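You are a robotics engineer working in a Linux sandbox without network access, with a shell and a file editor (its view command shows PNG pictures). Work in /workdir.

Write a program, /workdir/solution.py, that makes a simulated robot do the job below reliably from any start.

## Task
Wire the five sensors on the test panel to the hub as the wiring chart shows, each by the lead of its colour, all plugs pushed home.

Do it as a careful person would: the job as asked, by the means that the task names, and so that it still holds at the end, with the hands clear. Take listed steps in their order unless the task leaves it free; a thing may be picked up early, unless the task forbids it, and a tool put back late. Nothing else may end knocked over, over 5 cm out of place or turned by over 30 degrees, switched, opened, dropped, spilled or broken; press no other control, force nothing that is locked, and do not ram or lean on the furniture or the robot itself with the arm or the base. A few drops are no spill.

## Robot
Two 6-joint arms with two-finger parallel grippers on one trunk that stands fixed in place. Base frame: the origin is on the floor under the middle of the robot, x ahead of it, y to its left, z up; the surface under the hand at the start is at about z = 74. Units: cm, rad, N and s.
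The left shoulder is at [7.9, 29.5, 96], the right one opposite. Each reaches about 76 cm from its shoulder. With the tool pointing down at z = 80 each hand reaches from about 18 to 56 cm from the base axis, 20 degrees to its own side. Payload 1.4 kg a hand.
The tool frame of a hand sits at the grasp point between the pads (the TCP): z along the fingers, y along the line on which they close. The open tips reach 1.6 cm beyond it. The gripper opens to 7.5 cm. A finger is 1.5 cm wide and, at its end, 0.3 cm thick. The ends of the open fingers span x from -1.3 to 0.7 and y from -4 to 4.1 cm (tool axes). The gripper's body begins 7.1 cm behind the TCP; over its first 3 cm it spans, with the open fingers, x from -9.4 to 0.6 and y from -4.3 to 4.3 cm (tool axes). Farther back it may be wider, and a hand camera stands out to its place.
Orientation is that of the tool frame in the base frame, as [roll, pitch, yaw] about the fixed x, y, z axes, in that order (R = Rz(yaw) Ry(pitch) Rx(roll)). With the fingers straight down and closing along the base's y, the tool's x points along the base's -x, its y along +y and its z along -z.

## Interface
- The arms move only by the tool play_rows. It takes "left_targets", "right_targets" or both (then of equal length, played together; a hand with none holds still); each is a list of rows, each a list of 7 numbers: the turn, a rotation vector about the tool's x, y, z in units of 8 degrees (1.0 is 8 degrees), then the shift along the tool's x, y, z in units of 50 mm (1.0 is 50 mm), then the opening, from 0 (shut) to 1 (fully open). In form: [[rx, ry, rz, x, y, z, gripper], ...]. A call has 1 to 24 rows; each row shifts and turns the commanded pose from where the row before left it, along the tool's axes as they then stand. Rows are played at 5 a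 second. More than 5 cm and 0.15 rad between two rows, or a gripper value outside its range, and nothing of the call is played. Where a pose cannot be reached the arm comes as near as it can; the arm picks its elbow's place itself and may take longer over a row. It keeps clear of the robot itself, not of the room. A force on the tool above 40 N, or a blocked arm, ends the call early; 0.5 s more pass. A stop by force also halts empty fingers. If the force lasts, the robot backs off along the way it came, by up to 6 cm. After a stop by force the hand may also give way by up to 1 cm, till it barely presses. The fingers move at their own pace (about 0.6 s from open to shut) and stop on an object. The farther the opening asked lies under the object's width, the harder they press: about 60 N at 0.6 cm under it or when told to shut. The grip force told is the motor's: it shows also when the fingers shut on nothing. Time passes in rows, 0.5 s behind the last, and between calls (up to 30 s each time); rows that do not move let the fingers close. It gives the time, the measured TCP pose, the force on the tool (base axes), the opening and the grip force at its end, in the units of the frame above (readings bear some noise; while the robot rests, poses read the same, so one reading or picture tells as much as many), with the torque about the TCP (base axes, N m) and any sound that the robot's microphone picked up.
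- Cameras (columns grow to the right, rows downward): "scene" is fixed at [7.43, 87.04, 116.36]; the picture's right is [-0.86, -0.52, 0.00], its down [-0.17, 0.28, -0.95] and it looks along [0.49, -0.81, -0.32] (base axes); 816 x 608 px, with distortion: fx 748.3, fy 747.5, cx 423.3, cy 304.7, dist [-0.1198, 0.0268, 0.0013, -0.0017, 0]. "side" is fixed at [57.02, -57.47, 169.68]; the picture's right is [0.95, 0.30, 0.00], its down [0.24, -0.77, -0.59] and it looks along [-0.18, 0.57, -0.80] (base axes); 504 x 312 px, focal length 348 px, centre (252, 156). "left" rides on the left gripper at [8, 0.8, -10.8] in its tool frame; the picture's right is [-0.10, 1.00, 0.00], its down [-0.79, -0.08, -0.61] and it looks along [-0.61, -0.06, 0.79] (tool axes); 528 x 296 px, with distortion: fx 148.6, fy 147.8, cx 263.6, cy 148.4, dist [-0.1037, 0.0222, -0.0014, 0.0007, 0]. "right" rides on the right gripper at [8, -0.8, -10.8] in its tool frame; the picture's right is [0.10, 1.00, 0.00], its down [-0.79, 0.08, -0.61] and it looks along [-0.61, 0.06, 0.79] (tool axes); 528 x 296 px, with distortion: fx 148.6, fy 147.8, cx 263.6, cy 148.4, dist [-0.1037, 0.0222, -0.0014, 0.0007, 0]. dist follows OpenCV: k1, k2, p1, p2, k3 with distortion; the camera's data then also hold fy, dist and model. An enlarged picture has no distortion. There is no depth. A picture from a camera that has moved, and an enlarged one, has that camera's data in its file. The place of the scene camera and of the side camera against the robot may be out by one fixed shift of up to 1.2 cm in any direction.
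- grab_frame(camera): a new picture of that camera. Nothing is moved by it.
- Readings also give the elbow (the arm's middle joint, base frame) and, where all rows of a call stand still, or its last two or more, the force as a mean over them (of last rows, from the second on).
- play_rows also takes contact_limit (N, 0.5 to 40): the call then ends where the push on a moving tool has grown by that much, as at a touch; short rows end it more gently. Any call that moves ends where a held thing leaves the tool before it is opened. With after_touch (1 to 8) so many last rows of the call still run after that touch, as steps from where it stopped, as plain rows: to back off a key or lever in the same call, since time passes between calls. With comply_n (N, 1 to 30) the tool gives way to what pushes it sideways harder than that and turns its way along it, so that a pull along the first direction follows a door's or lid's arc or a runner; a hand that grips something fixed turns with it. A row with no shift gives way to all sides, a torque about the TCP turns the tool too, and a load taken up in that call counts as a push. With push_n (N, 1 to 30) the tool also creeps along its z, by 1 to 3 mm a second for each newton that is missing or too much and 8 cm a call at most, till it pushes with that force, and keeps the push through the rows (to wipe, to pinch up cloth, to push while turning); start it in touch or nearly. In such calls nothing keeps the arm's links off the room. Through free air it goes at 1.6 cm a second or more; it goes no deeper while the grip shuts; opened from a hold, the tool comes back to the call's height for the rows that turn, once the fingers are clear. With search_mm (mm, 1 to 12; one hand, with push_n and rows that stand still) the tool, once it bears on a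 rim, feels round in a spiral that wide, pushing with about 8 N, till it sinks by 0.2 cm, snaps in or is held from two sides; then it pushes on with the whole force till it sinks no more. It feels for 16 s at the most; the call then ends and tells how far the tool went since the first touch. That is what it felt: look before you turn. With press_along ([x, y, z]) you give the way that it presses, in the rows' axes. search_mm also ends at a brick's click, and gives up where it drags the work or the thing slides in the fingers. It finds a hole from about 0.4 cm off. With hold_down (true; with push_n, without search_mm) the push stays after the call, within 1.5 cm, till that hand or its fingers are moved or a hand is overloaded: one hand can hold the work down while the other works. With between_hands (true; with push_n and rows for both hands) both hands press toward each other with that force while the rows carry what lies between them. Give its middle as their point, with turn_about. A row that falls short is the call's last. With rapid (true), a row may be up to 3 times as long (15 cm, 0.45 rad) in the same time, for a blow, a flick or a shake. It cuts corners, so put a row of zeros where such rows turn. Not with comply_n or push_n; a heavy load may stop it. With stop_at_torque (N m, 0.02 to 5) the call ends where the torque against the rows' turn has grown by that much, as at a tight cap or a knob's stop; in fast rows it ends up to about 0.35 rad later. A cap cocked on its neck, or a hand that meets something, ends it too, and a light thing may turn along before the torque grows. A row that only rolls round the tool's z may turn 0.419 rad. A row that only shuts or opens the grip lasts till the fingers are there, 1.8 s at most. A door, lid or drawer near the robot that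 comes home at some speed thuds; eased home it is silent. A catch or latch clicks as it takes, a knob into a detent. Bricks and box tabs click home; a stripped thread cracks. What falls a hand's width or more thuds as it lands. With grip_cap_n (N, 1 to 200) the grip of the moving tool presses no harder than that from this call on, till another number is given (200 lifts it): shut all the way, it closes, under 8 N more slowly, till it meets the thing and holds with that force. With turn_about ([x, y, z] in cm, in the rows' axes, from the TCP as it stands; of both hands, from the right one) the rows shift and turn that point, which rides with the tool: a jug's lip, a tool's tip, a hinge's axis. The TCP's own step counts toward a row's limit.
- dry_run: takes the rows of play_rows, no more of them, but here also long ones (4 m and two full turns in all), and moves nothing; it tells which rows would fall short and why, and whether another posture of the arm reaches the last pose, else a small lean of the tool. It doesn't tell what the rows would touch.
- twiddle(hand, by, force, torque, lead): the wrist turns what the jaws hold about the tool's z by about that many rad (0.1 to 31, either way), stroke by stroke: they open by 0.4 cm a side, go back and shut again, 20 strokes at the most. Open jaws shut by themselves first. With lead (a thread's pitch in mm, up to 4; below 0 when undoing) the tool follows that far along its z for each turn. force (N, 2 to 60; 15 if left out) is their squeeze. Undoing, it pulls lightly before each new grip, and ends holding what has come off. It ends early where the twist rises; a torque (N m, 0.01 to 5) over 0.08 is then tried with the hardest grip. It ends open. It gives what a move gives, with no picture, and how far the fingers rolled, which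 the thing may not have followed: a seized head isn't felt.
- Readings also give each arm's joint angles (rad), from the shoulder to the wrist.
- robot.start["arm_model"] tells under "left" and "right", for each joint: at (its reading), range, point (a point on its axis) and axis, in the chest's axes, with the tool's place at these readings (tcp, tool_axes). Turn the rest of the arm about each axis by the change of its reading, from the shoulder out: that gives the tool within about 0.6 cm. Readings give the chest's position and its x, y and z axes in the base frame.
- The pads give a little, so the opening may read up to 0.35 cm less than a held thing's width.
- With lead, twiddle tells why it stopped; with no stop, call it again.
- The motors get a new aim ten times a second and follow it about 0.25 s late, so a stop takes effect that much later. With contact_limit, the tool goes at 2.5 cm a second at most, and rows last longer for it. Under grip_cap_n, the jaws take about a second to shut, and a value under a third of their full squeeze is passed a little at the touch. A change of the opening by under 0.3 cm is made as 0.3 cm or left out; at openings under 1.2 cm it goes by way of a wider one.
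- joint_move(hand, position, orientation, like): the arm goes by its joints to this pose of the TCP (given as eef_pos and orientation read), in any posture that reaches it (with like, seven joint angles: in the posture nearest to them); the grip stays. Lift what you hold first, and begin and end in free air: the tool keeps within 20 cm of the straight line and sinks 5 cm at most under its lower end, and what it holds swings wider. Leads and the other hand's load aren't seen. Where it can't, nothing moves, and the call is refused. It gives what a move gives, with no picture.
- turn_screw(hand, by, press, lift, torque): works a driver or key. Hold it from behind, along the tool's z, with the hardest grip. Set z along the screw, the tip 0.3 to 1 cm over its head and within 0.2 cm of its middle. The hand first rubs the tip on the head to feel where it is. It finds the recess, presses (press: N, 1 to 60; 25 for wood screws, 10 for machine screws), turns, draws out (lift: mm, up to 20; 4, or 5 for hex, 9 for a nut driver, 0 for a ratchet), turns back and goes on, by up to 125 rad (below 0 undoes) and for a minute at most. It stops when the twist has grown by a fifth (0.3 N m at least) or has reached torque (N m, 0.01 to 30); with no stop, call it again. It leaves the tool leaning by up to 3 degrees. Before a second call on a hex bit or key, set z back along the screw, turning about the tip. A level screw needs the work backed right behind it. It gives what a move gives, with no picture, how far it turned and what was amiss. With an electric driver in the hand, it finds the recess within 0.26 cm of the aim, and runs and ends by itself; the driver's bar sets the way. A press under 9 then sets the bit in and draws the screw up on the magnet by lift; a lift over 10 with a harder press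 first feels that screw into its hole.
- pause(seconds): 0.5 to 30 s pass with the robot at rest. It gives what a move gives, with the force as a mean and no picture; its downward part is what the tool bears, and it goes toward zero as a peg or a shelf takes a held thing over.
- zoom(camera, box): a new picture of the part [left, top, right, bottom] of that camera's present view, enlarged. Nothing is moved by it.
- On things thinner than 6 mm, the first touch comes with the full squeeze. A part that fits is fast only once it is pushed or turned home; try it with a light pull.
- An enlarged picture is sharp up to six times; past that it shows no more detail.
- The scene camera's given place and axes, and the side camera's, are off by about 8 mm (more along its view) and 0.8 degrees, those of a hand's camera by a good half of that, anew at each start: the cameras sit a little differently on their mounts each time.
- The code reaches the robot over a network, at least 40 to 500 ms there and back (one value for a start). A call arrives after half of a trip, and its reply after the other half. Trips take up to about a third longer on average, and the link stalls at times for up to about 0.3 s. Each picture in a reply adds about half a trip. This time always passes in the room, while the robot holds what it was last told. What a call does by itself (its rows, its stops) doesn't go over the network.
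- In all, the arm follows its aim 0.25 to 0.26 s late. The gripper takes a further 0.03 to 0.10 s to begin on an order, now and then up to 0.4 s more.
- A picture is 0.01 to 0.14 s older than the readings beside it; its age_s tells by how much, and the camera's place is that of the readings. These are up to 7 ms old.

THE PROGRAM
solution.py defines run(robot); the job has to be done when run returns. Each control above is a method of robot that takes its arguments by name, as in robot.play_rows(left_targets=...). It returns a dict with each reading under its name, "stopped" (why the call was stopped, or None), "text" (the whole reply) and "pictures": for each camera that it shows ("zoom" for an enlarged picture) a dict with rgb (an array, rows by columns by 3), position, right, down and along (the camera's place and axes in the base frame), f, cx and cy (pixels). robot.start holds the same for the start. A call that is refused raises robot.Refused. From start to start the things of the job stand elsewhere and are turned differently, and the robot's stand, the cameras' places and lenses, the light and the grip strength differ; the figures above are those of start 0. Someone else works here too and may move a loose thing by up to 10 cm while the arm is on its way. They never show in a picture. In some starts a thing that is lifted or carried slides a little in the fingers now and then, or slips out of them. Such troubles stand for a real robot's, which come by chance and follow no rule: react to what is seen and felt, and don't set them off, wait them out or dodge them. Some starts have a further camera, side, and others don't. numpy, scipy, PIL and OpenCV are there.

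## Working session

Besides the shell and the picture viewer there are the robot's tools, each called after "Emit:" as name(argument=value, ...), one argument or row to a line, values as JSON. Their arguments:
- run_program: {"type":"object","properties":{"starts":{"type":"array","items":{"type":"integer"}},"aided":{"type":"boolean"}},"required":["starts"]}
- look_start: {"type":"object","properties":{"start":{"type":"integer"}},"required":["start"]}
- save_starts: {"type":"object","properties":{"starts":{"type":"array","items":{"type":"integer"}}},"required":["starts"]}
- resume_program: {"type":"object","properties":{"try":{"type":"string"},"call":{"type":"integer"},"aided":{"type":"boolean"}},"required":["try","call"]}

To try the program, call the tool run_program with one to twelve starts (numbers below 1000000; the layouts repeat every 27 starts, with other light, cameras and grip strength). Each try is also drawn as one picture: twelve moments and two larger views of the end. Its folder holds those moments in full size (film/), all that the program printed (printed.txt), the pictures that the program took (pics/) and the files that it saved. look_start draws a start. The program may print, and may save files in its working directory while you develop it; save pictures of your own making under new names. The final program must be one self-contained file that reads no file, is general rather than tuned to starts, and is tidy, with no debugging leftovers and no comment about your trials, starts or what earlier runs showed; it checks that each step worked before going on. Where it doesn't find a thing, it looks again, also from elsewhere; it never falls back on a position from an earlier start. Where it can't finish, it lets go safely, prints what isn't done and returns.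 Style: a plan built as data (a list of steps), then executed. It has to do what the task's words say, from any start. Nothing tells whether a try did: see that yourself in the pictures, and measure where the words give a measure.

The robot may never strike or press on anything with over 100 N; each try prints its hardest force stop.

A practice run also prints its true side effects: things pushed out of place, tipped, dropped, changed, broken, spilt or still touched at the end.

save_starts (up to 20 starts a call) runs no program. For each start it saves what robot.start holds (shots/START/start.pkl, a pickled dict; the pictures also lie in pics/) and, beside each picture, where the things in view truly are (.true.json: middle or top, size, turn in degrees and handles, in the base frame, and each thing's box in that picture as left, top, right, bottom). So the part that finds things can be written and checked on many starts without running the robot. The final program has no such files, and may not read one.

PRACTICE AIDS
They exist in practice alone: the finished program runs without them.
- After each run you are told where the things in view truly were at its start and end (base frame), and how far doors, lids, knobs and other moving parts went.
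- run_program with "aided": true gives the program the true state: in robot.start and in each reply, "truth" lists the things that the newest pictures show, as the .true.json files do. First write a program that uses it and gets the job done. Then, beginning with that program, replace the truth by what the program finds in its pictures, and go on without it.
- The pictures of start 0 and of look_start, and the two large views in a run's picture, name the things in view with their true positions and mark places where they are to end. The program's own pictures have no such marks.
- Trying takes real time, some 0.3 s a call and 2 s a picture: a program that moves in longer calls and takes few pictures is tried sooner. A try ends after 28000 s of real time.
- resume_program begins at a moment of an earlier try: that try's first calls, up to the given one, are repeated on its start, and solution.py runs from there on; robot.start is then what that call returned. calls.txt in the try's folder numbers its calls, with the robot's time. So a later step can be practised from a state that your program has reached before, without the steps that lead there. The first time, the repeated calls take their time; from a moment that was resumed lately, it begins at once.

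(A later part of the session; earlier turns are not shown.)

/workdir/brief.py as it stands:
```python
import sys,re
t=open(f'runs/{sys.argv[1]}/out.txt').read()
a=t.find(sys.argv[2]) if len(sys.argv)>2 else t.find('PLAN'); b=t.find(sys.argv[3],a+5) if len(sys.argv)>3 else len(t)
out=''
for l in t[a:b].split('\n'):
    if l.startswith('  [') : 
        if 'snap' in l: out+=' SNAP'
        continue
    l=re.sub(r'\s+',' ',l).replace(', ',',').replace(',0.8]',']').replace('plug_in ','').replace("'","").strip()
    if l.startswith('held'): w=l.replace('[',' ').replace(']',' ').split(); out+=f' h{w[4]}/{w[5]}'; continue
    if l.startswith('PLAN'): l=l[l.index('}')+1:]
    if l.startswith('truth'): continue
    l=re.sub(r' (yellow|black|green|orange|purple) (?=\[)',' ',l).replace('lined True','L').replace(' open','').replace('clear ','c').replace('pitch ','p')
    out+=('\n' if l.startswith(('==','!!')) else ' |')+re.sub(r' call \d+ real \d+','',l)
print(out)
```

Emit:
run_program(
  starts=[133,214,241,300,301,302,303,304,305,306,307,308],
)

```text
start 133: the program ran to its end; ended at 971 s after 655 calls; force stops 0; side effects: none; picture: runs/022_start133/film.png
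truly, at the start (base frame, cm): yellow lead middle [32.2, -5.0, 74.5]; yellow plug middle [42.4, -4.4, 74.8], turned -102.0 degrees; yellow plug middle [42.2, -9.6, 74.7], turned -101.0 degrees; orange lead middle [40.3, -31.0, 74.3]; orange plug middle [50.3, -34.7, 74.7], turned -126.0 degrees; orange plug middle [47.1, -39.3, 74.7], turned -126.0 degrees; green lead middle [55.2, 19.7, 74.5]; green plug middle [64.9, 19.3, 74.7], turned -95.0 degrees; green plug middle [64.4, 13.7, 74.7], turned -95.0 degrees; purple lead middle [30.9, 2.4, 74.5]; purple plug middle [39.0, 9.7, 74.7], turned -62.0 degrees; purple plug middle [40.9, 4.6, 74.7], turned -61.0 degrees; black lead middle [30.6, -14.2, 74.3]; black plug middle [41.1, -16.0, 74.7], turned -115.0 degrees; black plug middle [38.8, -21.1, 74.7], turned -115.0 degrees
truly, at the end (base frame, cm): yellow lead middle [39.3, 8.4, 76.9]; yellow plug middle [47.6, 1.3, 78.0], turned -91.0 degrees; yellow plug middle [47.6, 15.5, 78.0], turned -89.0 degrees; orange lead middle [40.1, -1.4, 76.4]; orange plug middle [47.6, 10.4, 78.0], turned -88.0 degrees; orange plug middle [47.6, -10.2, 78.0], turned -90.0 degrees; green lead middle [39.9, -5.3, 77.3]; green plug middle [47.6, -15.5, 78.0], turned -90.0 degrees; green plug middle [47.6, 5.1, 78.0], turned -89.0 degrees; purple lead middle [41.8, -11.7, 78.9]; purple plug middle [47.5, -20.5, 78.0], turned 88.0 degrees; purple plug middle [47.6, -2.6, 78.0], turned 92.0 degrees; black lead middle [38.8, -15.9, 76.1]; black plug middle [47.6, -6.3, 77.9], turned -90.0 degrees; black plug middle [47.5, -25.5, 78.0], turned -91.0 degrees
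plug_in green C 1 - the green plug did not snap into C

start 214: the program ran to its end; ended at 888 s after 641 calls; force stops 0; side effects: none; picture: runs/022_start214/film.png
truly, at the start (base frame, cm): yellow lead middle [32.2, -5.0, 74.5]; yellow plug middle [42.4, -4.4, 74.8], turned -102.0 degrees; yellow plug middle [42.2, -9.6, 74.7], turned -101.0 degrees; orange lead middle [40.3, -31.0, 74.3]; orange plug middle [50.3, -34.7, 74.7], turned -126.0 degrees; orange plug middle [47.1, -39.3, 74.7], turned -126.0 degrees; green lead middle [55.2, 19.7, 74.5]; purple lead middle [30.9, 2.4, 74.5]; purple plug middle [39.0, 9.7, 74.7], turned -62.0 degrees; purple plug middle [40.9, 4.6, 74.7], turned -61.0 degrees; black lead middle [30.6, -14.2, 74.3]; black plug middle [41.1, -16.0, 74.7], turned -115.0 degrees; black plug middle [38.8, -21.1, 74.7], turned -115.0 degrees
truly, at the end (base frame, cm): yellow lead middle [39.4, 8.4, 76.4]; yellow plug middle [47.6, 1.3, 78.0], turned -90.0 degrees; yellow plug middle [47.4, 15.6, 78.0], turned -92.0 degrees; orange lead middle [38.6, 1.8, 76.0]; orange plug middle [43.3, 14.3, 75.2], turned -100.0 degrees; orange plug middle [47.4, -10.0, 78.0], turned -93.0 degrees; green lead middle [38.4, -8.2, 78.2]; green plug middle [47.6, -15.5, 78.0], turned -90.0 degrees; green plug middle [46.2, 0.7, 74.7], turned 111.0 degrees; purple lead middle [43.6, -12.8, 77.0]; purple plug middle [47.6, -2.5, 78.0], turned -89.0 degrees; purple plug middle [47.5, -20.5, 78.0], turned -91.0 degrees; black lead middle [38.6, -16.1, 76.3]; black plug middle [47.6, -6.3, 77.9], turned -89.0 degrees; black plug middle [47.5, -25.5, 78.0], turned -91.0 degrees
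plug_in orange B 1 - the fingers stopped 2.4 cm short of the orange plug
plug_in orange B 1 - the fingers closed to 0.0 cm on the orange plug
plug_in orange B 1 - the fingers closed to 0.0 cm on the orange plug
plug_in orange B 1 - the fingers closed to 0.0 cm on the orange plug
plug_in orange B 1 - the orange plug is no longer seen where it lay
plug_in orange B 1 - the fingers closed to 0.0 cm on the orange plug
plug_in orange B 1 - the fingers closed to 0.0 cm on the orange plug
plug_in orange B 1 - the fingers closed to 0.0 cm on the orange plug
aborted

start 241: the program ran to its end; ended at 1176 s after 823 calls; force stops 0; side effects: none; picture: runs/022_start241/film.png
truly, at the start (base frame, cm): yellow lead middle [32.2, -5.0, 74.5]; yellow plug middle [42.4, -4.4, 74.8], turned -102.0 degrees; yellow plug middle [42.2, -9.6, 74.7], turned -101.0 degrees; orange lead middle [40.3, -31.0, 74.3]; orange plug middle [50.3, -34.7, 74.7], turned -126.0 degrees; orange plug middle [47.1, -39.3, 74.7], turned -126.0 degrees; green lead middle [55.2, 19.7, 74.5]; green plug middle [64.9, 19.3, 74.7], turned -95.0 degrees; green plug middle [64.4, 13.7, 74.7], turned -95.0 degrees; purple lead middle [30.9, 2.4, 74.5]; purple plug middle [39.0, 9.7, 74.7], turned -62.0 degrees; purple plug middle [40.9, 4.6, 74.7], turned -61.0 degrees; black lead middle [30.6, -14.2, 74.3]; black plug middle [41.1, -16.0, 74.7], turned -115.0 degrees; black plug middle [38.8, -21.1, 74.7], turned -115.0 degrees
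truly, at the end (base frame, cm): yellow lead middle [39.6, 8.3, 76.3]; yellow plug middle [47.6, 1.3, 78.0], turned -91.0 degrees; yellow plug middle [47.4, 15.5, 77.9], turned -90.0 degrees; orange lead middle [39.1, 0.0, 75.9]; orange plug middle [47.6, 10.5, 78.0], turned -89.0 degrees; orange plug middle [47.6, -10.0, 78.0], turned -93.0 degrees; green lead middle [39.4, -5.4, 76.9]; green plug middle [47.6, -15.5, 78.0], turned -91.0 degrees; green plug middle [47.6, 5.1, 78.0], turned -90.0 degrees; purple lead middle [39.9, 8.8, 76.4]; purple plug middle [44.4, 13.7, 74.7], turned 96.0 degrees; purple plug middle [47.6, -2.4, 78.0], turned 88.0 degrees; black lead middle [34.0, -7.2, 75.3]; black plug middle [47.6, -6.3, 78.1], turned -92.0 degrees; black plug middle [36.6, -16.5, 74.7], turned -107.0 degrees; wiring chart middle [73.6, -13.7, 87.3], turned -88.0 degrees
plug_in green C 1 - the green plug did not snap into C
plug_in green C 1 - the green plug slipped out of the fingers
plug_in green C 1 - the fingers closed to 1.6 cm on the green plug
plug_in purple D 1 - the fingers stopped 2.0 cm short of the purple plug
plug_in purple D 1 - the fingers closed to 0.0 cm on the purple plug
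plug_in purple D 1 - the fingers stopped 3.3 cm short of the purple plug
plug_in purple D 1 - the fingers closed to 0.0 cm on the purple plug
plug_in purple D 1 - the fingers closed to 0.0 cm on the purple plug
aborted

start 300: the program ran to its end; ended at 1212 s after 967 calls; force stops 0; side effects: none; picture: runs/022_start300/film.png
truly, at the start (base frame, cm): yellow lead middle [33.6, 5.3, 74.3]; yellow plug middle [43.4, 9.4, 74.7], turned -83.0 degrees; yellow plug middle [44.1, 3.8, 74.7], turned -82.0 degrees; orange lead middle [48.7, -31.0, 74.3]; orange plug middle [55.4, -22.7, 74.7], turned -54.0 degrees; orange plug middle [58.7, -27.2, 74.7], turned -54.0 degrees; green lead middle [41.6, 37.5, 74.3]; green plug middle [51.7, 41.0, 74.7], turned -86.0 degrees; green plug middle [52.1, 35.4, 74.7], turned -86.0 degrees; purple lead middle [40.9, 16.7, 74.3]; purple plug middle [51.6, 16.7, 74.7], turned -105.0 degrees; purple plug middle [50.2, 11.3, 74.7], turned -105.0 degrees; black lead middle [40.5, -15.1, 74.3]; black plug middle [49.1, -8.8, 74.7], turned -69.0 degrees; black plug middle [51.2, -14.0, 74.7], turned -69.0 degrees
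truly, at the end (base frame, cm): yellow lead middle [46.0, 18.8, 77.3]; yellow plug middle [52.6, 11.4, 78.0], turned -92.0 degrees; yellow plug middle [52.5, 25.4, 78.0], turned -87.0 degrees; orange lead middle [46.3, 11.8, 78.4]; orange plug middle [52.6, 20.4, 78.0], turned -87.0 degrees; orange plug middle [52.6, -0.1, 78.0], turned 91.0 degrees; green lead middle [46.8, 7.3, 78.9]; green plug middle [52.6, -5.4, 78.0], turned -92.0 degrees; green plug middle [52.6, 15.2, 78.0], turned -93.0 degrees; purple lead middle [42.5, 16.9, 75.7]; purple plug middle [49.6, 26.1, 75.0], turned -88.0 degrees; purple plug middle [52.6, 7.6, 78.0], turned -92.0 degrees; black lead middle [42.3, 14.4, 75.6]; black plug middle [52.6, 3.8, 78.0], turned -93.0 degrees; black plug middle [47.1, 27.7, 74.8], turned 110.0 degrees; wiring chart middle [82.6, 9.7, 87.3], turned -98.0 degrees
plug_in green C 1 - the fingers stopped 1.1 cm short of the green plug
plug_in black P 1 - the fingers stopped 2.5 cm short of the black plug
plug_in black P 1 - no arm can bring the black plug to P
plug_in black P 1 - no arm can bring the black plug to P
plug_in black P 1 - no arm can bring the black plug to P
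plug_in black P 1 - no arm can bring the black plug to P
plug_in black P 1 - no arm can bring the black plug to P
plug_in purple D 1 - the fingers closed to 1.4 cm on the purple plug
aborted

start 301: the program ran to its end; ended at 763 s after 529 calls; force stops 0; side effects: none; picture: runs/022_start301/film.png
truly, at the start (base frame, cm): yellow lead middle [36.3, -12.5, 74.5]; yellow plug middle [45.9, -8.1, 74.7], turned -79.0 degrees; yellow plug middle [46.9, -13.0, 74.8], turned -80.0 degrees; orange lead middle [35.3, -37.8, 74.3]; orange plug middle [43.4, -30.8, 74.7], turned -64.0 degrees; orange plug middle [45.8, -35.9, 74.7], turned -64.0 degrees; green lead middle [40.3, 21.3, 74.3]; green plug middle [50.6, 18.8, 74.7], turned -119.0 degrees; green plug middle [47.9, 13.9, 74.7], turned -119.0 degrees; purple lead middle [39.9, 4.1, 74.3]; purple plug middle [50.4, 5.6, 74.7], turned -97.0 degrees; purple plug middle [49.7, 0.0, 74.7], turned -97.0 degrees; black lead middle [39.6, -16.1, 74.3]; black plug middle [50.0, -18.8, 74.7], turned -119.0 degrees; black plug middle [47.1, -23.6, 74.7], turned -117.0 degrees
truly, at the end (base frame, cm): yellow lead middle [42.9, 3.1, 77.0]; yellow plug middle [52.6, 10.5, 78.0], turned -90.0 degrees; yellow plug middle [52.6, -3.7, 78.0], turned -90.0 degrees; orange lead middle [43.9, -4.9, 76.6]; orange plug middle [52.6, 5.5, 78.0], turned -89.0 degrees; orange plug middle [52.6, -15.0, 78.0], turned -92.0 degrees; green lead middle [44.6, -10.1, 77.5]; green plug middle [52.5, -20.5, 78.0], turned -91.0 degrees; green plug middle [52.6, 0.1, 78.0], turned -89.0 degrees; purple lead middle [44.4, -16.5, 76.9]; purple plug middle [52.5, -25.5, 78.1], turned -91.0 degrees; purple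 plug middle [52.6, -7.5, 78.0], turned -90.0 degrees; black lead middle [43.6, -20.9, 76.5]; black plug middle [52.6, -11.3, 78.0], turned -91.0 degrees; black plug middle [52.5, -30.5, 78.0], turned -91.0 degrees

start 302: the program ran to its end; ended at 801 s after 591 calls; force stops 0; side effects: none; picture: runs/022_start302/film.png
truly, at the start (base frame, cm): yellow lead middle [34.5, -7.4, 74.5]; yellow plug middle [43.3, -2.4, 74.7], turned -75.0 degrees; yellow plug middle [44.8, -4.9, 74.8], turned -65.0 degrees; orange lead middle [42.3, -27.6, 74.3]; orange plug middle [52.8, -29.7, 74.7], turned -116.0 degrees; orange plug middle [50.3, -34.7, 74.7], turned -116.0 degrees; green lead middle [35.3, 24.6, 74.3]; green plug middle [45.9, 23.4, 74.7], turned -111.0 degrees; green plug middle [43.8, 18.2, 74.7], turned -111.0 degrees; purple lead middle [41.5, 2.0, 74.3]; purple plug middle [51.3, 5.2, 74.7], turned -80.0 degrees; purple plug middle [52.3, -0.3, 74.7], turned -80.0 degrees; black lead middle [35.8, -9.3, 74.5]; black plug middle [46.1, -11.9, 74.7], turned -120.0 degrees; black plug middle [43.4, -16.8, 74.7], turned -118.0 degrees
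truly, at the end (base frame, cm): yellow lead middle [44.4, 8.0, 76.5]; yellow plug middle [52.6, 1.3, 78.0], turned -91.0 degrees; yellow plug middle [52.6, 15.5, 77.9], turned -89.0 degrees; orange lead middle [43.9, 0.0, 76.5]; orange plug middle [52.6, 10.5, 78.0], turned -89.0 degrees; orange plug middle [52.6, -10.1, 78.0], turned -92.0 degrees; green lead middle [44.7, -5.1, 77.4]; green plug middle [52.6, -15.5, 78.1], turned -91.0 degrees; green plug middle [52.6, 5.1, 78.0], turned -89.0 degrees; purple lead middle [47.7, -12.7, 77.0]; purple plug middle [52.5, -20.4, 78.0], turned 88.0 degrees; purple plug middle [52.6, -2.5, 78.0], turned 91.0 degrees; black lead middle [44.9, -16.5, 76.5]; black plug middle [52.6, -6.3, 78.0], turned -91.0 degrees; black plug middle [52.5, -25.5, 78.0], turned -91.0 degrees
plug_in green C 1 - the green plug did not snap into C

start 303: the program ran to its end; ended at 741 s after 471 calls; force stops 0; side effects: none; picture: runs/022_start303/film.png
truly, at the start (base frame, cm): yellow lead middle [31.8, -7.6, 74.3]; yellow plug middle [42.4, -7.3, 74.7], turned -104.0 degrees; yellow plug middle [41.1, -12.7, 74.7], turned -104.0 degrees; orange lead middle [38.5, -37.0, 74.3]; orange plug middle [49.1, -38.2, 74.7], turned -112.0 degrees; orange plug middle [47.0, -43.4, 74.7], turned -112.0 degrees; green lead middle [36.7, 23.2, 74.3]; green plug middle [47.3, 22.7, 74.7], turned -108.0 degrees; green plug middle [45.6, 17.4, 74.7], turned -108.0 degrees; purple lead middle [33.4, 8.7, 74.3]; purple plug middle [44.0, 9.3, 74.7], turned -102.0 degrees; purple plug middle [42.8, 3.8, 74.7], turned -102.0 degrees; black lead middle [36.1, -25.7, 74.3]; black plug middle [46.6, -23.7, 74.7], turned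 -94.0 degrees; black plug middle [46.2, -29.3, 74.7], turned -94.0 degrees
truly, at the end (base frame, cm): yellow lead middle [38.3, 4.3, 77.8]; yellow plug middle [44.8, -4.1, 75.4], turned -148.0 degrees; yellow plug middle [47.6, 10.4, 78.1], turned -88.0 degrees; orange lead middle [39.1, -5.0, 76.1]; orange plug middle [47.6, 5.5, 78.0], turned -89.0 degrees; orange plug middle [47.6, -15.1, 78.0], turned -90.0 degrees; green lead middle [39.7, -10.2, 77.2]; green plug middle [47.6, -20.5, 78.1], turned -90.0 degrees; green plug middle [47.6, 0.0, 78.0], turned -88.0 degrees; purple lead middle [39.5, -16.6, 76.9]; purple plug middle [47.6, -25.5, 78.1], turned -90.0 degrees; purple plug middle [47.6, -7.5, 78.0], turned -90.0 degrees; black lead middle [37.0, -24.6, 75.4]; black plug middle [44.1, -12.7, 74.8], turned -46.0 degrees; black plug middle [47.5, -30.5, 78.0], turned -89.0 degrees; wiring chart middle [69.8, -2.2, 87.3], turned -98.0 degrees
plug_in yellow 2 1 - the yellow plug is no longer seen where it lay
plug_in yellow 2 1 - the yellow plug is no longer seen where it lay
plug_in yellow 2 1 - the yellow plug is no longer seen where it lay
plug_in yellow 2 1 - no arm can bring the yellow plug to 2
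plug_in yellow 2 1 - no arm can bring the yellow plug to 2
plug_in yellow 2 1 - no arm can bring the yellow plug to 2
plug_in yellow 2 1 - the yellow plug is no longer seen where it lay
plug_in yellow 2 1 - the yellow plug is no longer seen where it lay
aborted

start 304: the program ran to its end; ended at 1412 s after 950 calls; force stops 0; side effects: none; picture: runs/022_start304/film.png
truly, at the start (base frame, cm): yellow lead middle [40.8, -11.9, 74.3]; yellow plug middle [51.2, -9.5, 74.7], turned -92.0 degrees; yellow plug middle [50.9, -15.1, 74.7], turned -92.0 degrees; orange lead middle [42.8, -36.8, 74.3]; orange plug middle [53.4, -36.6, 74.7], turned -104.0 degrees; orange plug middle [52.1, -42.0, 74.7], turned -104.0 degrees; green lead middle [36.5, 21.1, 74.3]; green plug middle [47.1, 19.7, 74.7], turned -112.0 degrees; green plug middle [45.0, 14.6, 74.7], turned -112.0 degrees; purple lead middle [39.8, 5.5, 74.3]; purple plug middle [50.2, 7.9, 74.7], turned -92.0 degrees; purple plug middle [50.0, 2.3, 74.7], turned -92.0 degrees; black lead middle [41.7, -28.0, 74.3]; black plug middle [51.6, -24.0, 74.7], turned -83.0 degrees; black plug middle [52.3, -29.5, 74.7], turned -83.0 degrees
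truly, at the end (base frame, cm): yellow lead middle [44.2, 3.0, 76.8]; yellow plug middle [52.6, -3.7, 78.0], turned -90.0 degrees; yellow plug middle [52.6, 10.4, 78.0], turned -88.0 degrees; orange lead middle [43.8, -4.3, 77.4]; orange plug middle [52.6, 5.5, 78.0], turned -89.0 degrees; orange plug middle [52.5, -15.0, 78.1], turned -93.0 degrees; green lead middle [44.8, -10.1, 76.9]; green plug middle [52.5, -20.4, 78.0], turned -93.0 degrees; green plug middle [52.6, 0.1, 78.0], turned -89.0 degrees; purple lead middle [46.3, -13.1, 78.4]; purple plug middle [52.4, -25.3, 78.0], turned -96.0 degrees; purple plug middle [52.5, -7.5, 78.0], turned -91.0 degrees; black lead middle [35.5, 4.5, 75.5]; black plug middle [43.8, 15.4, 74.8], turned 79.0 degrees; black plug middle [38.7, -10.9, 74.7], turned -167.0 degrees; wiring chart middle [82.2, -3.5, 87.3], turned -103.0 degrees
plug_in orange B 1 - the fingers stopped 1.5 cm short of the orange plug
plug_in black 4 1 - no arm can bring the black plug to 4
plug_in black 4 1 - no arm can bring the black plug to 4
plug_in black 4 1 - no arm can bring the black plug to 4
plug_in black 4 1 - no arm can bring the black plug to 4
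plug_in black 4 1 - no arm can bring the black plug to 4
plug_in black 4 1 - no arm can bring the black plug to 4
plug_in black 4 1 - no arm can bring the black plug to 4
aborted

start 305: the program ran to its end; ended at 1002 s after 773 calls; force stops 4, the hardest at 40 N; side effects: none; picture: runs/022_start305/film.png
truly, at the start (base frame, cm): yellow lead middle [36.5, -6.8, 74.3]; yellow plug middle [46.0, -1.9, 74.7], turned -78.0 degrees; yellow plug middle [47.1, -7.4, 74.7], turned -78.0 degrees; orange lead middle [39.9, -29.6, 74.3]; orange plug middle [50.2, -32.4, 74.7], turned -120.0 degrees; orange plug middle [47.4, -37.2, 74.7], turned -120.0 degrees; green lead middle [36.7, 25.6, 74.3]; green plug middle [47.3, 26.2, 74.7], turned -102.0 degrees; green plug middle [46.1, 20.7, 74.7], turned -102.0 degrees; purple lead middle [33.1, 10.0, 74.3]; purple plug middle [43.7, 9.0, 74.7], turned -111.0 degrees; purple plug middle [41.7, 3.8, 74.7], turned -111.0 degrees; black lead middle [32.2, -14.9, 74.3]; black plug middle [42.6, -12.8, 74.7], turned -94.0 degrees; black plug middle [42.3, -18.4, 74.7], turned -94.0 degrees
truly, at the end (base frame, cm): yellow lead middle [39.9, 8.2, 76.8]; yellow plug middle [47.6, 1.3, 78.1], turned -90.0 degrees; yellow plug middle [47.5, 15.5, 77.9], turned -89.0 degrees; orange lead middle [39.6, -0.6, 76.5]; orange plug middle [47.6, 10.4, 78.0], turned -87.0 degrees; orange plug middle [47.6, -10.1, 78.0], turned 89.0 degrees; green lead middle [39.5, -5.1, 77.3]; green plug middle [47.6, -15.4, 78.0], turned -92.0 degrees; green plug middle [47.6, 5.0, 78.0], turned -88.0 degrees; purple lead middle [39.9, -11.4, 76.9]; purple plug middle [47.5, -20.4, 78.0], turned -93.0 degrees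; purple plug middle [47.6, -2.6, 78.0], turned -88.0 degrees; black lead middle [41.6, -18.3, 80.1]; black plug middle [47.6, -6.3, 78.0], turned -89.0 degrees; black plug middle [47.6, -25.4, 78.0], turned 63.0 degrees
plug_in green C 1 - the fingers stopped 2.0 cm short of the green plug
plug_in green C 1 - the fingers stopped 1.1 cm short of the green plug
plug_in black 4 1 - the hand was stopped while it carried the black plug (stopped in row 19 (right hand): the arm was blocked; the commanded pose is now the measured one)
plug_in orange 5 1 - the orange plug did not snap into 5
plug_in black P 1 - the fingers stopped 1.2 cm short of the black plug

start 306: the program ran to its end; ended at 899 s after 635 calls; force stops 0; side effects: none; picture: runs/022_start306/film.png
truly, at the start (base frame, cm): yellow lead middle [35.0, -12.5, 74.3]; yellow plug middle [44.8, -8.4, 74.7], turned -83.0 degrees; yellow plug middle [45.6, -13.9, 74.7], turned -83.0 degrees; orange lead middle [32.5, -40.4, 74.3]; orange plug middle [42.4, -36.5, 74.7], turned -83.0 degrees; orange plug middle [43.1, -42.0, 74.7], turned -83.0 degrees; green lead middle [49.6, 25.4, 74.3]; green plug middle [60.2, 26.3, 74.7], turned -101.0 degrees; green plug middle [59.2, 20.7, 74.7], turned -100.0 degrees; purple lead middle [36.5, 1.6, 74.3]; purple plug middle [43.8, 9.4, 74.7], turned -58.0 degrees; purple plug middle [46.7, 4.6, 74.7], turned -58.0 degrees; black lead middle [34.4, -29.6, 74.3]; black plug middle [41.6, -21.7, 74.7], turned -57.0 degrees; black plug middle [44.6, -26.4, 74.7], turned -57.0 degrees
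truly, at the end (base frame, cm): yellow lead middle [39.4, 2.9, 76.6]; yellow plug middle [47.6, -3.7, 78.0], turned -91.0 degrees; yellow plug middle [47.6, 10.5, 78.0], turned -90.0 degrees; orange lead middle [39.1, -4.5, 76.1]; orange plug middle [47.6, 5.5, 78.0], turned -91.0 degrees; orange plug middle [47.5, -15.0, 77.9], turned -92.0 degrees; green lead middle [39.1, -10.0, 76.3]; green plug middle [47.4, -20.4, 78.0], turned -92.0 degrees; green plug middle [47.6, 0.1, 78.0], turned -89.0 degrees; purple lead middle [39.9, -16.0, 77.8]; purple plug middle [47.5, -25.4, 78.0], turned -94.0 degrees; purple plug middle [47.6, -7.5, 78.0], turned -89.0 degrees; black lead middle [38.6, -20.0, 78.0]; black plug middle [47.6, -11.3, 78.1], turned -89.0 degrees; black plug middle [47.5, -30.5, 78.1], turned -90.0 degrees
plug_in purple D 1 - the fingers closed to 1.6 cm on the purple plug

start 307: the program ran to its end; ended at 1039 s after 677 calls; force stops 1, the hardest at 40 N; side effects: none; picture: runs/022_start307/film.png
truly, at the start (base frame, cm): yellow lead middle [29.7, -1.6, 74.3]; yellow plug middle [40.3, -3.1, 74.7], turned -113.0 degrees; yellow plug middle [38.1, -8.3, 74.7], turned -113.0 degrees; orange lead middle [29.4, -35.3, 74.3]; orange plug middle [40.0, -36.0, 74.7], turned -109.0 degrees; orange plug middle [38.2, -41.3, 74.7], turned -109.0 degrees; green lead middle [33.6, 25.7, 74.3]; green plug middle [42.0, 32.3, 74.7], turned -67.0 degrees; green plug middle [44.2, 27.2, 74.7], turned -67.0 degrees; purple lead middle [34.8, 11.9, 74.3]; purple plug middle [45.5, 11.4, 74.7], turned -108.0 degrees; purple plug middle [43.7, 6.0, 74.7], turned -108.0 degrees; black lead middle [30.2, -12.4, 74.3]; black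 plug middle [40.6, -14.7, 74.7], turned -118.0 degrees; black plug middle [38.0, -19.7, 74.7], turned -118.0 degrees
truly, at the end (base frame, cm): yellow lead middle [39.4, 7.2, 77.9]; yellow plug middle [47.6, 1.3, 78.0], turned -91.0 degrees; yellow plug middle [47.6, 15.4, 78.1], turned -87.0 degrees; orange lead middle [39.5, 0.0, 77.9]; orange plug middle [47.6, 10.5, 78.0], turned -90.0 degrees; orange plug middle [47.4, -10.1, 78.0], turned -91.0 degrees; green lead middle [42.4, -6.0, 79.0]; green plug middle [47.6, -15.5, 78.0], turned -25.0 degrees; green plug middle [47.6, 5.1, 78.0], turned 85.0 degrees; purple lead middle [40.2, -9.5, 78.6]; purple plug middle [47.4, -20.4, 78.0], turned -94.0 degrees; purple plug middle [47.6, -2.5, 78.0], turned -90.0 degrees; black lead middle [39.7, -17.2, 76.3]; black plug middle [47.4, -6.3, 78.0], turned -90.0 degrees; black plug middle [47.5, -25.5, 78.0], turned 90.0 degrees
plug_in orange B 1 - the fingers stopped 4.1 cm short of the orange plug
plug_in green C 1 - the fingers stopped 0.9 cm short of the green plug
plug_in green C 1 - the green plug slipped out of the fingers
plug_in black P 1 - the fingers stopped 2.4 cm short of the black plug
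plug_in black P 1 - the fingers closed to 0.0 cm on the black plug

start 308: the program ran to its end; ended at 826 s after 571 calls; force stops 2, the hardest at 45 N; side effects: none; picture: runs/022_start308/film.png
truly, at the start (base frame, cm): yellow lead middle [30.3, -11.9, 74.3]; yellow plug middle [39.8, -7.1, 74.7], turned -79.0 degrees; yellow plug middle [40.9, -12.6, 74.7], turned -79.0 degrees; orange lead middle [39.4, -42.3, 74.3]; orange plug middle [49.2, -37.9, 74.7], turned -81.0 degrees; orange plug middle [50.1, -43.4, 74.7], turned -81.0 degrees; green lead middle [28.8, 24.2, 74.3]; green plug middle [39.5, 24.6, 74.7], turned -103.0 degrees; green plug middle [38.2, 19.1, 74.7], turned -103.0 degrees; purple lead middle [30.7, 6.8, 74.3]; purple plug middle [41.3, 5.9, 74.7], turned -110.0 degrees; purple plug middle [39.5, 0.7, 74.7], turned -110.0 degrees; black lead middle [33.6, -22.6, 74.3]; black plug middle [44.3, -23.1, 74.7], turned -108.0 degrees; black plug middle [42.6, -28.4, 74.7], turned -108.0 degrees; wiring chart middle [67.1, -4.0, 87.3], turned -93.0 degrees
truly, at the end (base frame, cm): yellow lead middle [39.5, 2.8, 76.7]; yellow plug middle [47.6, -3.7, 78.0], turned -89.0 degrees; yellow plug middle [47.6, 10.4, 78.0], turned -88.0 degrees; orange lead middle [39.4, -5.3, 76.2]; orange plug middle [47.6, 5.5, 78.0], turned -89.0 degrees; orange plug middle [47.6, -15.1, 78.0], turned -89.0 degrees; green lead middle [39.5, -9.4, 77.6]; green plug middle [47.5, -20.4, 78.0], turned -93.0 degrees; green plug middle [47.6, 0.1, 78.0], turned -90.0 degrees; purple lead middle [39.4, -16.7, 76.8]; purple plug middle [47.4, -25.5, 78.0], turned -90.0 degrees; purple plug middle [47.6, -7.5, 78.0], turned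 -88.0 degrees; black lead middle [38.7, -21.2, 76.0]; black plug middle [47.6, -11.4, 78.0], turned -88.0 degrees; black plug middle [47.4, -30.5, 78.0], turned -91.0 degrees
plug_in yellow 2 1 - the yellow plug is no longer seen where it lay
plug_in yellow 2 1 - the yellow plug is no longer seen where it lay
plug_in yellow 2 1 - no arm can bring the yellow plug to 2
plug_in orange 5 1 - the hand was stopped while it carried the orange plug (stopped in row 3 (left hand): the force on the tool passed its limit at 40 N (the readings are from after the stop); the commanded pose is now the measured one)
```

```bash
cd /workdir && python3 t_snap.py '022*' && grep -h -c SABOTAGE runs/022*/out.txt | tr '\n' ' '; for s in 133 302; do python3 brief.py 022_start$s | sed 's/ h-\?[0-9.]*\/[0-9.]*//g' | cut -c1-520; done
```

```text
022* 164
  bias 0 0 lined 0 snap 0
  bias 0.2 0 lined 0 snap 0
  bias -0.2 0 lined 0 snap 0
  bias 0.08 149 lined 147 snap 114
  bias 0.25 11 lined 9 snap 7
  bias -0.1 4 lined 1 snap 0
   moves 3:111/143 4:2/3 7:1/1
   side left:49/58 right:65/89
   socket 1:11/13 2:10/14 3:12/12 4:8/15 5:14/18 A:11/12 B:11/13 C:13/21 D:12/13 P:12/16
   run start133:10/13 start214:8/10 start241:9/13 start300:10/12 start301:10/12 start302:10/13 start303:8/10 start304:9/11 start305:9/14 start306:11/13 start307:12/14 start308:8/12
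   z -2:1/3 -1:17/21 0:57/70 1:32/43 2:7/10
   y -2:3/5 -1:19/28 0:60/72 1:26/33 2:6/9
2 2 2 2 2 2 2 2 2 2 2 2  | [(move_lead,green,21.0,37.0),(move_lead,yellow,36.0,51.0),(plug_in,black,P,1),(plug_in,black,4,1),(plug_in,purple,3,1),(plug_in,purple,D,1),(plug_in,orange,5,1),(plug_in,orange,B,1),(plug_in,green,1,1),(plug_in,green,C,1),(plug_in,yellow,A,1),(plug_in,yellow,2,1)]
== move_lead green 21.0 37.0 0 |saw 33 [([15.1,22.2],-6),([14.6,16.6],-4)] |NO SIGHT 37 |placed 38 [-0.24 -0.12 0. ] p0 c0.54 None |took left [4] 3.0 [-0. 0. -0.07] p-0 |put ([-8.0,27.0],0) |saw 39 [([-7.7,27.2],-38)] |saw 41 [([-18.7,23.5],-63),([-7.6,27.2],-38)]
== move_lead yellow 36.0 51.0 0 |saw 44 [([-7.7,-7.0],-11),([-7.6,-1.8],-12)] |placed 49 [0.19 0.12 0. ] p0 c0.71 None |took left [0] 3.0 [-0.05 0. -0.07] p-0 |put ([-8.0,38.5],0) |saw 50 [([-8.2,38.1],10),([-11.7,43.4],11)]
== find_leads 0 |saw 53 [([-18.8,0.3],-83),([-17.0,2.4],-39)] |saw 53 [([-11.1,-18.3],-25),([-8.8,-13.2],-25)] |saw 58 [([-11.7,43.2],12),([-8.1,38.0],10)] |saw 58 [([-7.7,27.1],-38),([-18.8,23.4],-63)] |saw 63 [([-2.7,-36.3],-36),([0.6,-31.7],-36)] | [(plug_in,black,P,1),(plug_in,black,4,1),(plug_in,purple,3,1),(plug_in,purple,D,1),(plug_in,orange,5,1),(plug_in,orange,B,1),(plug_in,green,1,1),(plug_in,green,C,1),(plug_in,yellow,A,1),(plug_in,yellow,2,1)]
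== black P 1 0 |saw 66 [([-11.2,-18.3],-25),([-8.8,-13.2],-25)] |placed 71 [0.05 0.15 0. ] p0 c0.52 None |took right [0] 3.0 [ 0.04 0. -0.07] p-0 |L 0.08 [-1.69 -0.04 -0.03] |L 0.25 [-1.95 0.11 0.03] SNAP
== black 4 1 0 |saw 80 [([-7.8,-14.2],30)] |placed 84 [ 0.06 -0.08 0. ] p0 c0.58 None |took right [0] 3.0 [-0.18 0. -0.07] p-0 |L 0.08 [-1.81 -0.07 -0.17] SNAP
== purple 3 1 0 |saw 89 [([-18.8,0.4],-83),([-16.9,2.5],-38)] |placed 94 [-0.12 0.2 0. ] p0 c0.63 None |took left [0] 3.0 [ 0.01 0. -0.07] p-0 |L 0.08 [-1.7 0.04 0.03] SNAP
== purple D 1 0 |saw 99 [([-15.3,6.8],114)] |placed 103 [-0.32 0.2 0. ] p0 c0.72 None |took right [0] 3.0 [-0.02 0. -0.07] p-0 |L 0.08 [-1.73 -0.04 0.08] SNAP
== orange 5 1 0 |saw 108 [([-2.5,-36.3],-36),([0.7,-31.8],-36)] |NO SIGHT 112 |placed 113 [-0.06 0.16 0. ] p0 c0.70 None |took right [0] 3.0 [-0.06 0. -0.07] p-0 |L 0.08 [-1.83 -0.09 -0.05] |SABOTAGE 5 half
== orange B 1 0 |saw 118 [([-16.8,8.8],78)] |placed 122 [-0.13 0.04 0. ] p0 c0.73 None |took right [0] 3.0 [-0.36 0. -0.07] p0 |L 0.08 [-1.64 -0.03 0.02] SNAP
== green 1 1 0 |saw 127 [([-18.7,23.5],-63),([-7.6,27.2],-38)] |placed 132 [ 0.19 -0.16 0. ] p0 c0.63 None |took left [0] 3.0 [-0.01 0. -0.07] p0 |L 0.08 [-1.95 0.1 -0.14] SNAP
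== green C 1 0 |saw 137 [([-18.3,23.4],100)] |NO SIGHT 140 |placed 141 [0.12 0.24 0. ] p0 c0.74 None |took right [0] 3.0 [-0.23 0. -0.07] p-0 |L 0.08 [-1.72 -0.03 0.03] |SABOTAGE C drop
== yellow A 1 0 |saw 146 [([-11.4,43.3],14),([-8.4,37.9],15)] |placed 151 [-0.06 -0.16 0. ] p0 c0.70 None |took left [0] 3.0 [-0.13 0. -0.07] p0 |NO SIGHT 155 |L 0.08 [-1.57 0.04 0.1 ] SNAP
== yellow 2 1 0 |saw 156 [([-11.4,36.3],64)] |NO SIGHT 159 |placed 160 [ 0.06 -0.08 0. ] p0 c0.71 None |took left [0] 3.0 [ 0.09 0. -0.07] p-0 |L 0.08 [-1.56 -0.03 0.15] SNAP
== inspect 0 |depth 165 B orange 0.0 |depth 165 1 green 0.05 |depth 165 A yellow -0.0 |depth 166 4 black 0.05 |depth 166 3 purple -0.0 |depth 166 2 yellow -0.06 |depth 167 D purple 0.05 |depth 167 5 orange None |depth 167 C green None |depth 168 P black 0.11 |depth 169 5 orange None |depth 169 C green None |depth 170 5 orange None |depth 170 C green None |depth 171 5 orange None |depth 171 C green None | [(plug_in,orange,5,1),(plug_in,green,C,1)]
== orange 5 1 0 |saw 172 [([-6.8,-8.7],-59)] |placed 176 [-0.27 -0.11 0.55] p-19 c0.51 None |took right [16] 2.7 [-1.37 0. 1.35] p0 |put ([-14.0,23.0],0) |saw 177 [([-12.5,20.0],50)] |placed 181 [ 0.06 -0.12 0. ] p0 c0.73 None |took left [0] 3.0 [-0.06 0. -0.07] p-0 |L 0.08 [-1.67 0.04 0.23] SNAP
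== green C 1 0 |saw 199 [([-10.0,-3.5],-40)] |placed 203 [0.07 0.01 0.22] p17 c0.53 None |took right [0] 0.0 [-0.72 0. 0.41] p-1 |lined False 0.08 [-1.62 -0.55 0.08] |L 0.25 [-1.66 0.03 0.18] |NO SIGHT 213 |L -0.1 [-1.67 0.01 -0.06]
!! FAILED the green plug did not snap into C |put ([-8.0,23.0],35)
== green C 1 1 |saw 216 [([-7.4,22.7],64)] |NO SIGHT 219 |placed 220 [0.21 0.07 0.18] p-4 c0.72 None |took right [0] 3.0 [-0.5 0. 0.07] p0 |L 0.08 [-1.7 -0.02 -0.03] SNAP
== inspect 0 |depth 225 B orange -0.0 |depth 225 1 green -0.0 |depth 225 A yellow -0.0 |depth 226 4 black 0.13 |depth 226 3 purple 0.05 |depth 226 2 yellow -0.08 |depth 227 D purple 0.42 |depth 227 5 orange -0.01 |depth 227 C green -0.0 |depth 228 P black 0.11 |NO SIGHT 229 |depth 230 D purple 0.42 |depth 231 D purple 0.38 |L 0.08 [-1.78 -0.08 0.15] SNAP |depth 238 B orange -0.0 |depth 238 1 green 0.05 |depth 238 A yellow -0.0 |depth 239 4 black 0.11 |depth 239 3 purple 0.05 |depth 239 2 yellow -0.07 |depth 240 5 o
 | [(move_lead,yellow,36.0,51.0),(plug_in,black,P,1),(plug_in,black,4,1),(plug_in,purple,3,1),(plug_in,purple,D,1),(plug_in,orange,5,1),(plug_in,orange,B,1),(plug_in,green,1,1),(plug_in,green,C,1),(plug_in,yellow,A,1),(plug_in,yellow,2,1)]
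== move_lead yellow 36.0 51.0 0 |saw 30 [([-9.9,-2.8],26),([-11.5,-0.3],16)] |placed 35 [0.06 0.12 0. ] p0 c0.69 None |took left [0] 3.0 [-0.01 0. -0.07] p-0 |put ([-7.9,35.9],1) |saw 36 [([-14.0,43.5],37),([-7.9,35.6],15)]
== find_leads 0 |saw 39 [([-8.0,35.8],15)] |saw 39 [([-8.9,26.6],-21),([-11.0,21.3],-21)] |saw 39 [([-3.5,7.6],11),([-2.6,2.0],11)] |saw 39 [([-11.2,-13.5],-35),([-8.5,-8.7],-33)] |saw 47 [([-7.9,35.5],15)] |saw 49 [([-4.6,-31.8],-25),([-2.2,-26.7],-26)] |saw 52 [([-8.0,35.7],15),([-14.1,43.6],37)] | [(plug_in,black,P,1),(plug_in,black,4,1),(plug_in,purple,3,1),(plug_in,purple,D,1),(plug_in,orange,5,1),(plug_in,orange,B,1),(plug_in,green,1,1),(plug_in,green,C,1),(plug_in,yellow,A,1),(plug_in,yellow,2,1)]
== black P 1 0 |saw 55 [([-11.3,-13.5],-34),([-8.6,-8.7],-33)] |placed 60 [0.13 0.04 0. ] p0 c0.45 None |took right [0] 3.0 [-0.11 0. -0.07] p-0 |L 0.08 [-1.79 -0.09 0.02] |SABOTAGE P half
== black 4 1 0 |saw 65 [([-7.7,-10.7],38)] |placed 69 [ 0. -0.12 0. ] p0 c0.50 None |took right [0] 3.0 [-0.24 0. -0.07] p-0 |L 0.08 [-1.82 0.11 0.04] SNAP
== purple 3 1 0 |saw 74 [([-3.4,7.4],10),([-2.5,1.9],10)] |placed 79 [0.13 0.08 0. ] p0 c0.75 None |took left [16] 3.0 [-0.11 0. -0.09] p-0 |put ([-8.0,13.7],1) |saw 80 [([-8.0,13.7],-5),([-7.6,10.3],3)] |placed 85 [-0.06 -0.2 0. ] p0 c0.69 None |took left [0] 3.0 [-0.07 0. -0.07] p-0 |NO SIGHT 87 |L 0.08 [-1.83 -0.2 0.06] SNAP
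== purple D 1 0 |saw 90 [([-16.9,5.6],114)] |placed 94 [-0.29 0.14 0. ] p0 c0.69 None |took right [0] 3.0 [-0. 0. -0.07] p-0 |L 0.08 [-1.8 0.02 -0.09] SNAP
== orange 5 1 0 |saw 99 [([-2.0,-26.8],-24),([-4.5,-31.8],-26)] |placed 104 [0.06 0.12 0. ] p0 c0.71 None |took right [0] 3.0 [-0.2 0. -0.07] p-0 |L 0.08 [-1.76 0.16 0.03] SNAP
== orange B 1 0 |saw 109 [([-12.6,8.9],67)] |placed 113 [0.12 0.16 0. ] p0 c0.70 None |took left [0] 3.0 [-0.1 0. -0.07] p-0 |L 0.08 [-1.85 -0.01 -0.01] SNAP
== green 1 1 0 |saw 118 [([-8.7,26.4],-20),([-10.7,21.2],-20)] |placed 123 [-0.11 -0.18 0. ] p0 c0.64 None |took left [0] 3.0 [-0.27 0. -0.07] p-0 |L 0.08 [-1.71 0.09 0.13] SNAP
== green C 1 0 |saw 128 [([-7.9,23.8],50)] |placed 132 [-0.05 0.08 0. ] p0 c0.64 None |took left [0] 3.0 [-0.27 0. -0.07] p-0 |put ([-11.0,18.0],1) |saw 133 [([-9.8,17.9],44)] |placed 137 [-0. 0.08 0. ] p0 c0.64 None |took right [0] 3.0 [-0.25 0. -0.07] p0 |L 0.08 [-1.78 0.09 0.05] |SABOTAGE C drop
== yellow A 1 0 |saw 142 [([-13.9,43.4],40),([-7.8,35.3],21)] |placed 147 [-0. 0. 0.] p0 c0.68 None |took left [0] 3.0 [-0.26 0. -0.07] p-0 |NO SIGHT 150 |NO SIGHT 151 |L 0.08 [-1.69 -0.01 0.13] SNAP
== yellow 2 1 0 |saw 152 [([-13.5,36.3],74)] |NO SIGHT 155 |placed 156 [0. 0.12 0. ] p0 c0.68 None |took left [0] 3.0 [-0.25 0. -0.07] p-0 |L 0.08 [-1.73 -0.08 0. ] SNAP
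== inspect 0 |depth 161 B orange -0.01 |depth 161 1 green -0.01 |depth 161 A yellow -0.01 |NO SIGHT 162 |depth 163 D purple -0.0 |depth 163 5 orange -0.19 |depth 163 C green None |depth 164 P black None |depth 165 P black None |depth 165 C green None |depth 166 P black None |depth 166 C green None |depth 167 4 black 0.12 |depth 167 3 purple -0.01 |depth 167 2 yellow -0.12 |depth 168 P black None |depth 168 C green None | [(plug_in,green,C,1),(plug_in,black,P,1)]
== green C 1 0 |saw 169 [([-4.8,-13.7],-68)] |placed 173 [ 0.23 -0.39 0.84] p-24 c0.52 None |took right [0] 0.0 [-0.77 0. 0.79] p-26 |L 0.08 [-1.9 0.12 -0.13] |NO SIGHT 179 |NO SIGHT 181 |L 0.25 [-1.92 0.05 -0.08] |lined False -0.1 [-1.97 -0.1 -0.53]
!! FAILED the green plug did not snap into C |put ([-8.0,23.0],1)
== green C 1 1 |saw 186 [([-6.2,22.0],51)] |NO SIGHT 189 |placed 190 [0.08 0. 0. ] p0 c0.60 None |took left [0] 3.0 [-0.16 0. -0.07] p-0 |put ([-11.0,23.0],36) |saw 191 [([-10.7,22.9],64)] |NO SIGHT 194 |placed 195 [0.44 0.16 0. ] p0 c0.68 None |took right [0] 3.0 [-0.39 0. -0.07] p-0 |L 0.08 [-1.72 -0. 0.01] SNAP
== black P 1 0 |saw 200 [([-6.5,-18.1],-39)] |placed 204 [-0.12 0.16 0. ] p0 c0.37 None |took right [16] 3.0 [ 0.03 0. -0.09] p-0 |put ([-11.0,23.0],36) |saw 205 [([-12.4,23.7],58)] |NO SIGHT 208 |placed 209 [0.62 0.16 0. ] p0 c0.54 None |took right [0] 3.0 [-0.65 0. -0.06] p-1 |NO SIGHT 210 |NO SIGHT 211 |NO SIGHT 212 |NO SIGHT 213 |L 0.08 [-1.67 0.07 0.05] SNAP
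== inspect 0 |depth 214 B orange -0.01 |depth 214 1 green -0.0 |depth 214 A yellow 0.06 |NO SIGHT 215 |depth 216 D purple -0.0 |depth 216 5 orange -0.12 |depth 216 C green -0.01 |depth 217 P black 0.13 |depth 218 4 black 0.11 |depth 218 3 purple -0.0 |depth 218 2 yellow -0.13 |END calls 591 real 1709 |
```

```bash
cd /workdir && for s in 214 303 308; do echo "--- $s"; python3 brief.py 022_start$s '== inspect' | sed 's/ h-\?[0-9.]*\/[0-9.]*//g; s/|depth [0-9]* [0-9A-Z] [a-z]* -\?0\.[012][0-9]* //g; s/|depth [0-9]* [0-9A-Z] [a-z]* -\?0\.0 //g' | cut -c1-420; done
```

```text
--- 214

== inspect 0 |depth 172 B orange None |depth 172 1 green None |depth 176 B orange None |depth 176 1 green None |depth 177 B orange None |depth 177 1 green None |depth 178 B orange None |depth 178 1 green None | [(plug_in,orange,B,1),(plug_in,green,1,1)]
== orange B 1 0 |saw 179 [([-3.7,8.4],34)] |placed 183 [ 0.06 -0.2 0. ] p0 c0.64 None |took left [4] 3.0 [-0.19 0.08 -0.07] p-0 |put ([-8.0,23.0],0) |saw 184 [([-4.7,11.9],-52)] |placed 188 [0.43 0. 0. ] p0 c0.63 None |took left [4] 3.0 [-0.05 0.02 -0.07] p0 |put ([-8.0,23.0],0) |saw 189 [([-6.1,19.6],-10)] |placed 193 [ 0.01 -0.07 0.58] p-16 c0.61 None
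!! FAILED the fingers stopped 2.4 cm short of the orange plug
== orange B 1 1 |saw 203 [([-5.2,18.7],-41)] |placed 207 [-0.03 -0.62 0.69] p-24 c0.48 None
!! FAILED the fingers closed to 0.0 cm on the orange plug
== orange B 1 2 |saw 211 [([-5.5,16.9],-26)] |placed 215 [-0.32 -0.35 0.64] p-24 c0.45 None
!! FAILED the fingers closed to 0.0 cm on the orange plug
== orange B 1 3 |saw 216 [([-5.8,16.6],-25)] |placed 220 [ 0.56 -0.64 0. ] p0 c0.36 None
!! FAILED the fingers closed to 0.0 cm on the orange plug
== orange B 1 4 |saw 221 [([-6.1,17.3],-17)] |placed 225 [-1.09 0.21 0.58] p-15 c0.25 None
!! FAILED the orange plug is no longer seen where it lay
== orange B 1 5 |saw 226 [([-6.2,17.3],-16)] |placed 230 [-0.18 -0.15 0.89] p-23 c0.51 None
!! FAILED the fingers closed to 0.0 cm on the orange plug
== inspect 0 | [(plug_in,orange,B,1),(plug_in,green,1,1)]
== orange B 1 0 |saw 235 [([-6.2,16.5],-21)] |placed 239 [ 0.14 -0.18 0.54] p-15 c0.51 None
!! FAILED the fingers closed to 0.0 cm on the orange plug
== orange B 1 1 |saw 247 [([-6.2,17.6],-35)] |placed 251 [-0.59 -0.44 0.92] p0 c0.34 RAISED None
!! FAILED the fingers closed to 0.0 cm on the orange plug
== orange B 1 2 |END calls 641 real 1877 |
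--- 303

== inspect 0 |depth 155 4 black None |depth 155 2 yellow None |depth 158 4 black None |depth 158 2 yellow None |depth 159 4 black None |depth 159 2 yellow None |depth 160 4 black None |depth 160 2 yellow None | [(plug_in,yellow,2,1),(plug_in,black,4,1)]
== yellow 2 1 0 |saw 169 [([-4.4,4.2],-55)] |placed 173 [ 0.18 -0.62 0.82] p0 c0.28 RAISED None
!! FAILED the yellow plug is no longer seen where it lay
== yellow 2 1 1 |saw 174 [([-4.1,4.0],-53)] |placed 178 [-1.16 -1.43 1.47] p-28 c0.17 None
!! FAILED the yellow plug is no longer seen where it lay
== yellow 2 1 2 |saw 179 [([-4.1,4.0],-53)] |placed 183 [ 0.09 -1.39 0.68] p-29 c0.25 None
!! FAILED the yellow plug is no longer seen where it lay
== yellow 2 1 3 |saw 184 [([-4.1,4.0],-52)]
!! FAILED no arm can bring the yellow plug to 2
== yellow 2 1 4 |saw 186 [([-4.1,4.0],-53)]
!! FAILED no arm can bring the yellow plug to 2
== yellow 2 1 5 |saw 188 [([-4.1,4.0],-52)]
!! FAILED no arm can bring the yellow plug to 2
== inspect 0 | [(plug_in,yellow,2,1),(plug_in,black,4,1)]
== yellow 2 1 0 |saw 193 [([-4.1,4.1],-53)] |placed 197 [-1.98 -1.55 2.11] p-28 c0.21 RAISED None
!! FAILED the yellow plug is no longer seen where it lay
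== yellow 2 1 1 |saw 198 [([-4.1,3.9],-53)] |placed 202 [ 0.03 -1.17 0.71] p-28 c0.22 None
!! FAILED the yellow plug is no longer seen where it lay
== yellow 2 1 2 |END calls 471 real 1443 |
--- 308

== inspect 0 |depth 158 2 yellow None |depth 159 5 orange None |depth 161 2 yellow None |depth 162 5 orange None |depth 163 2 yellow None |depth 164 5 orange None |depth 165 2 yellow None |depth 166 5 orange None | [(plug_in,yellow,2,1),(plug_in,orange,5,1)]
== yellow 2 1 0 |saw 167 [([-4.6,3.7],-46)] |placed 171 [-0.36 -0.8 0.87] p-27 c0.30 None
!! FAILED the yellow plug is no longer seen where it lay
== yellow 2 1 1 |saw 172 [([-4.4,3.7],-51)] |placed 176 [-0.8 -1.41 1.06] p-28 c0.06 None
!! FAILED the yellow plug is no longer seen where it lay
== yellow 2 1 2 |saw 177 [([-4.4,3.7],-49)]
!! FAILED no arm can bring the yellow plug to 2
== yellow 2 1 3 |saw 179 [([-4.5,3.9],-50)] |placed 183 [-0.15 -0.46 1.05] p-26 c0.57 None |took right [5] 3.0 [0.19 0.08 0.81] p-21 |put ([-8.0,23.0],-2) |saw 184 [([-7.4,24.2],25)] |placed 188 [ 0.06 -0.12 0. ] p0 c0.65 None |took left [0] 3.0 [-0.12 0. -0.07] p-0 |L 0.08 [-1.6 -0.14 0.16] SNAP
== orange 5 1 0 |saw 193 [([-6.0,-9.3],-60)] |placed 197 [ 0.06 -0.1 1.12] p-35 c0.43 None |took left [4] 2.1 [-0.62 0.25 1.06] p-30
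!! FAILED the hand was stopped while it carried the orange plug (stopped in row 3 (left hand): the force on the tool passed its limit at 40 N (the readings are from after the stop); the commanded pose is now the measured one)
== orange 5 1 1 |saw 198 [([-9.3,20.1],41)] |placed 202 [ 0.31 -0.24 0. ] p0 c0.70 None |took right [0] 3.0 [-0.28 0. -0.07] p-0 |L 0.08 [-1.81 -0.18 -0.12] SNAP
== inspect 0 |END calls 571 real 1639 |
```

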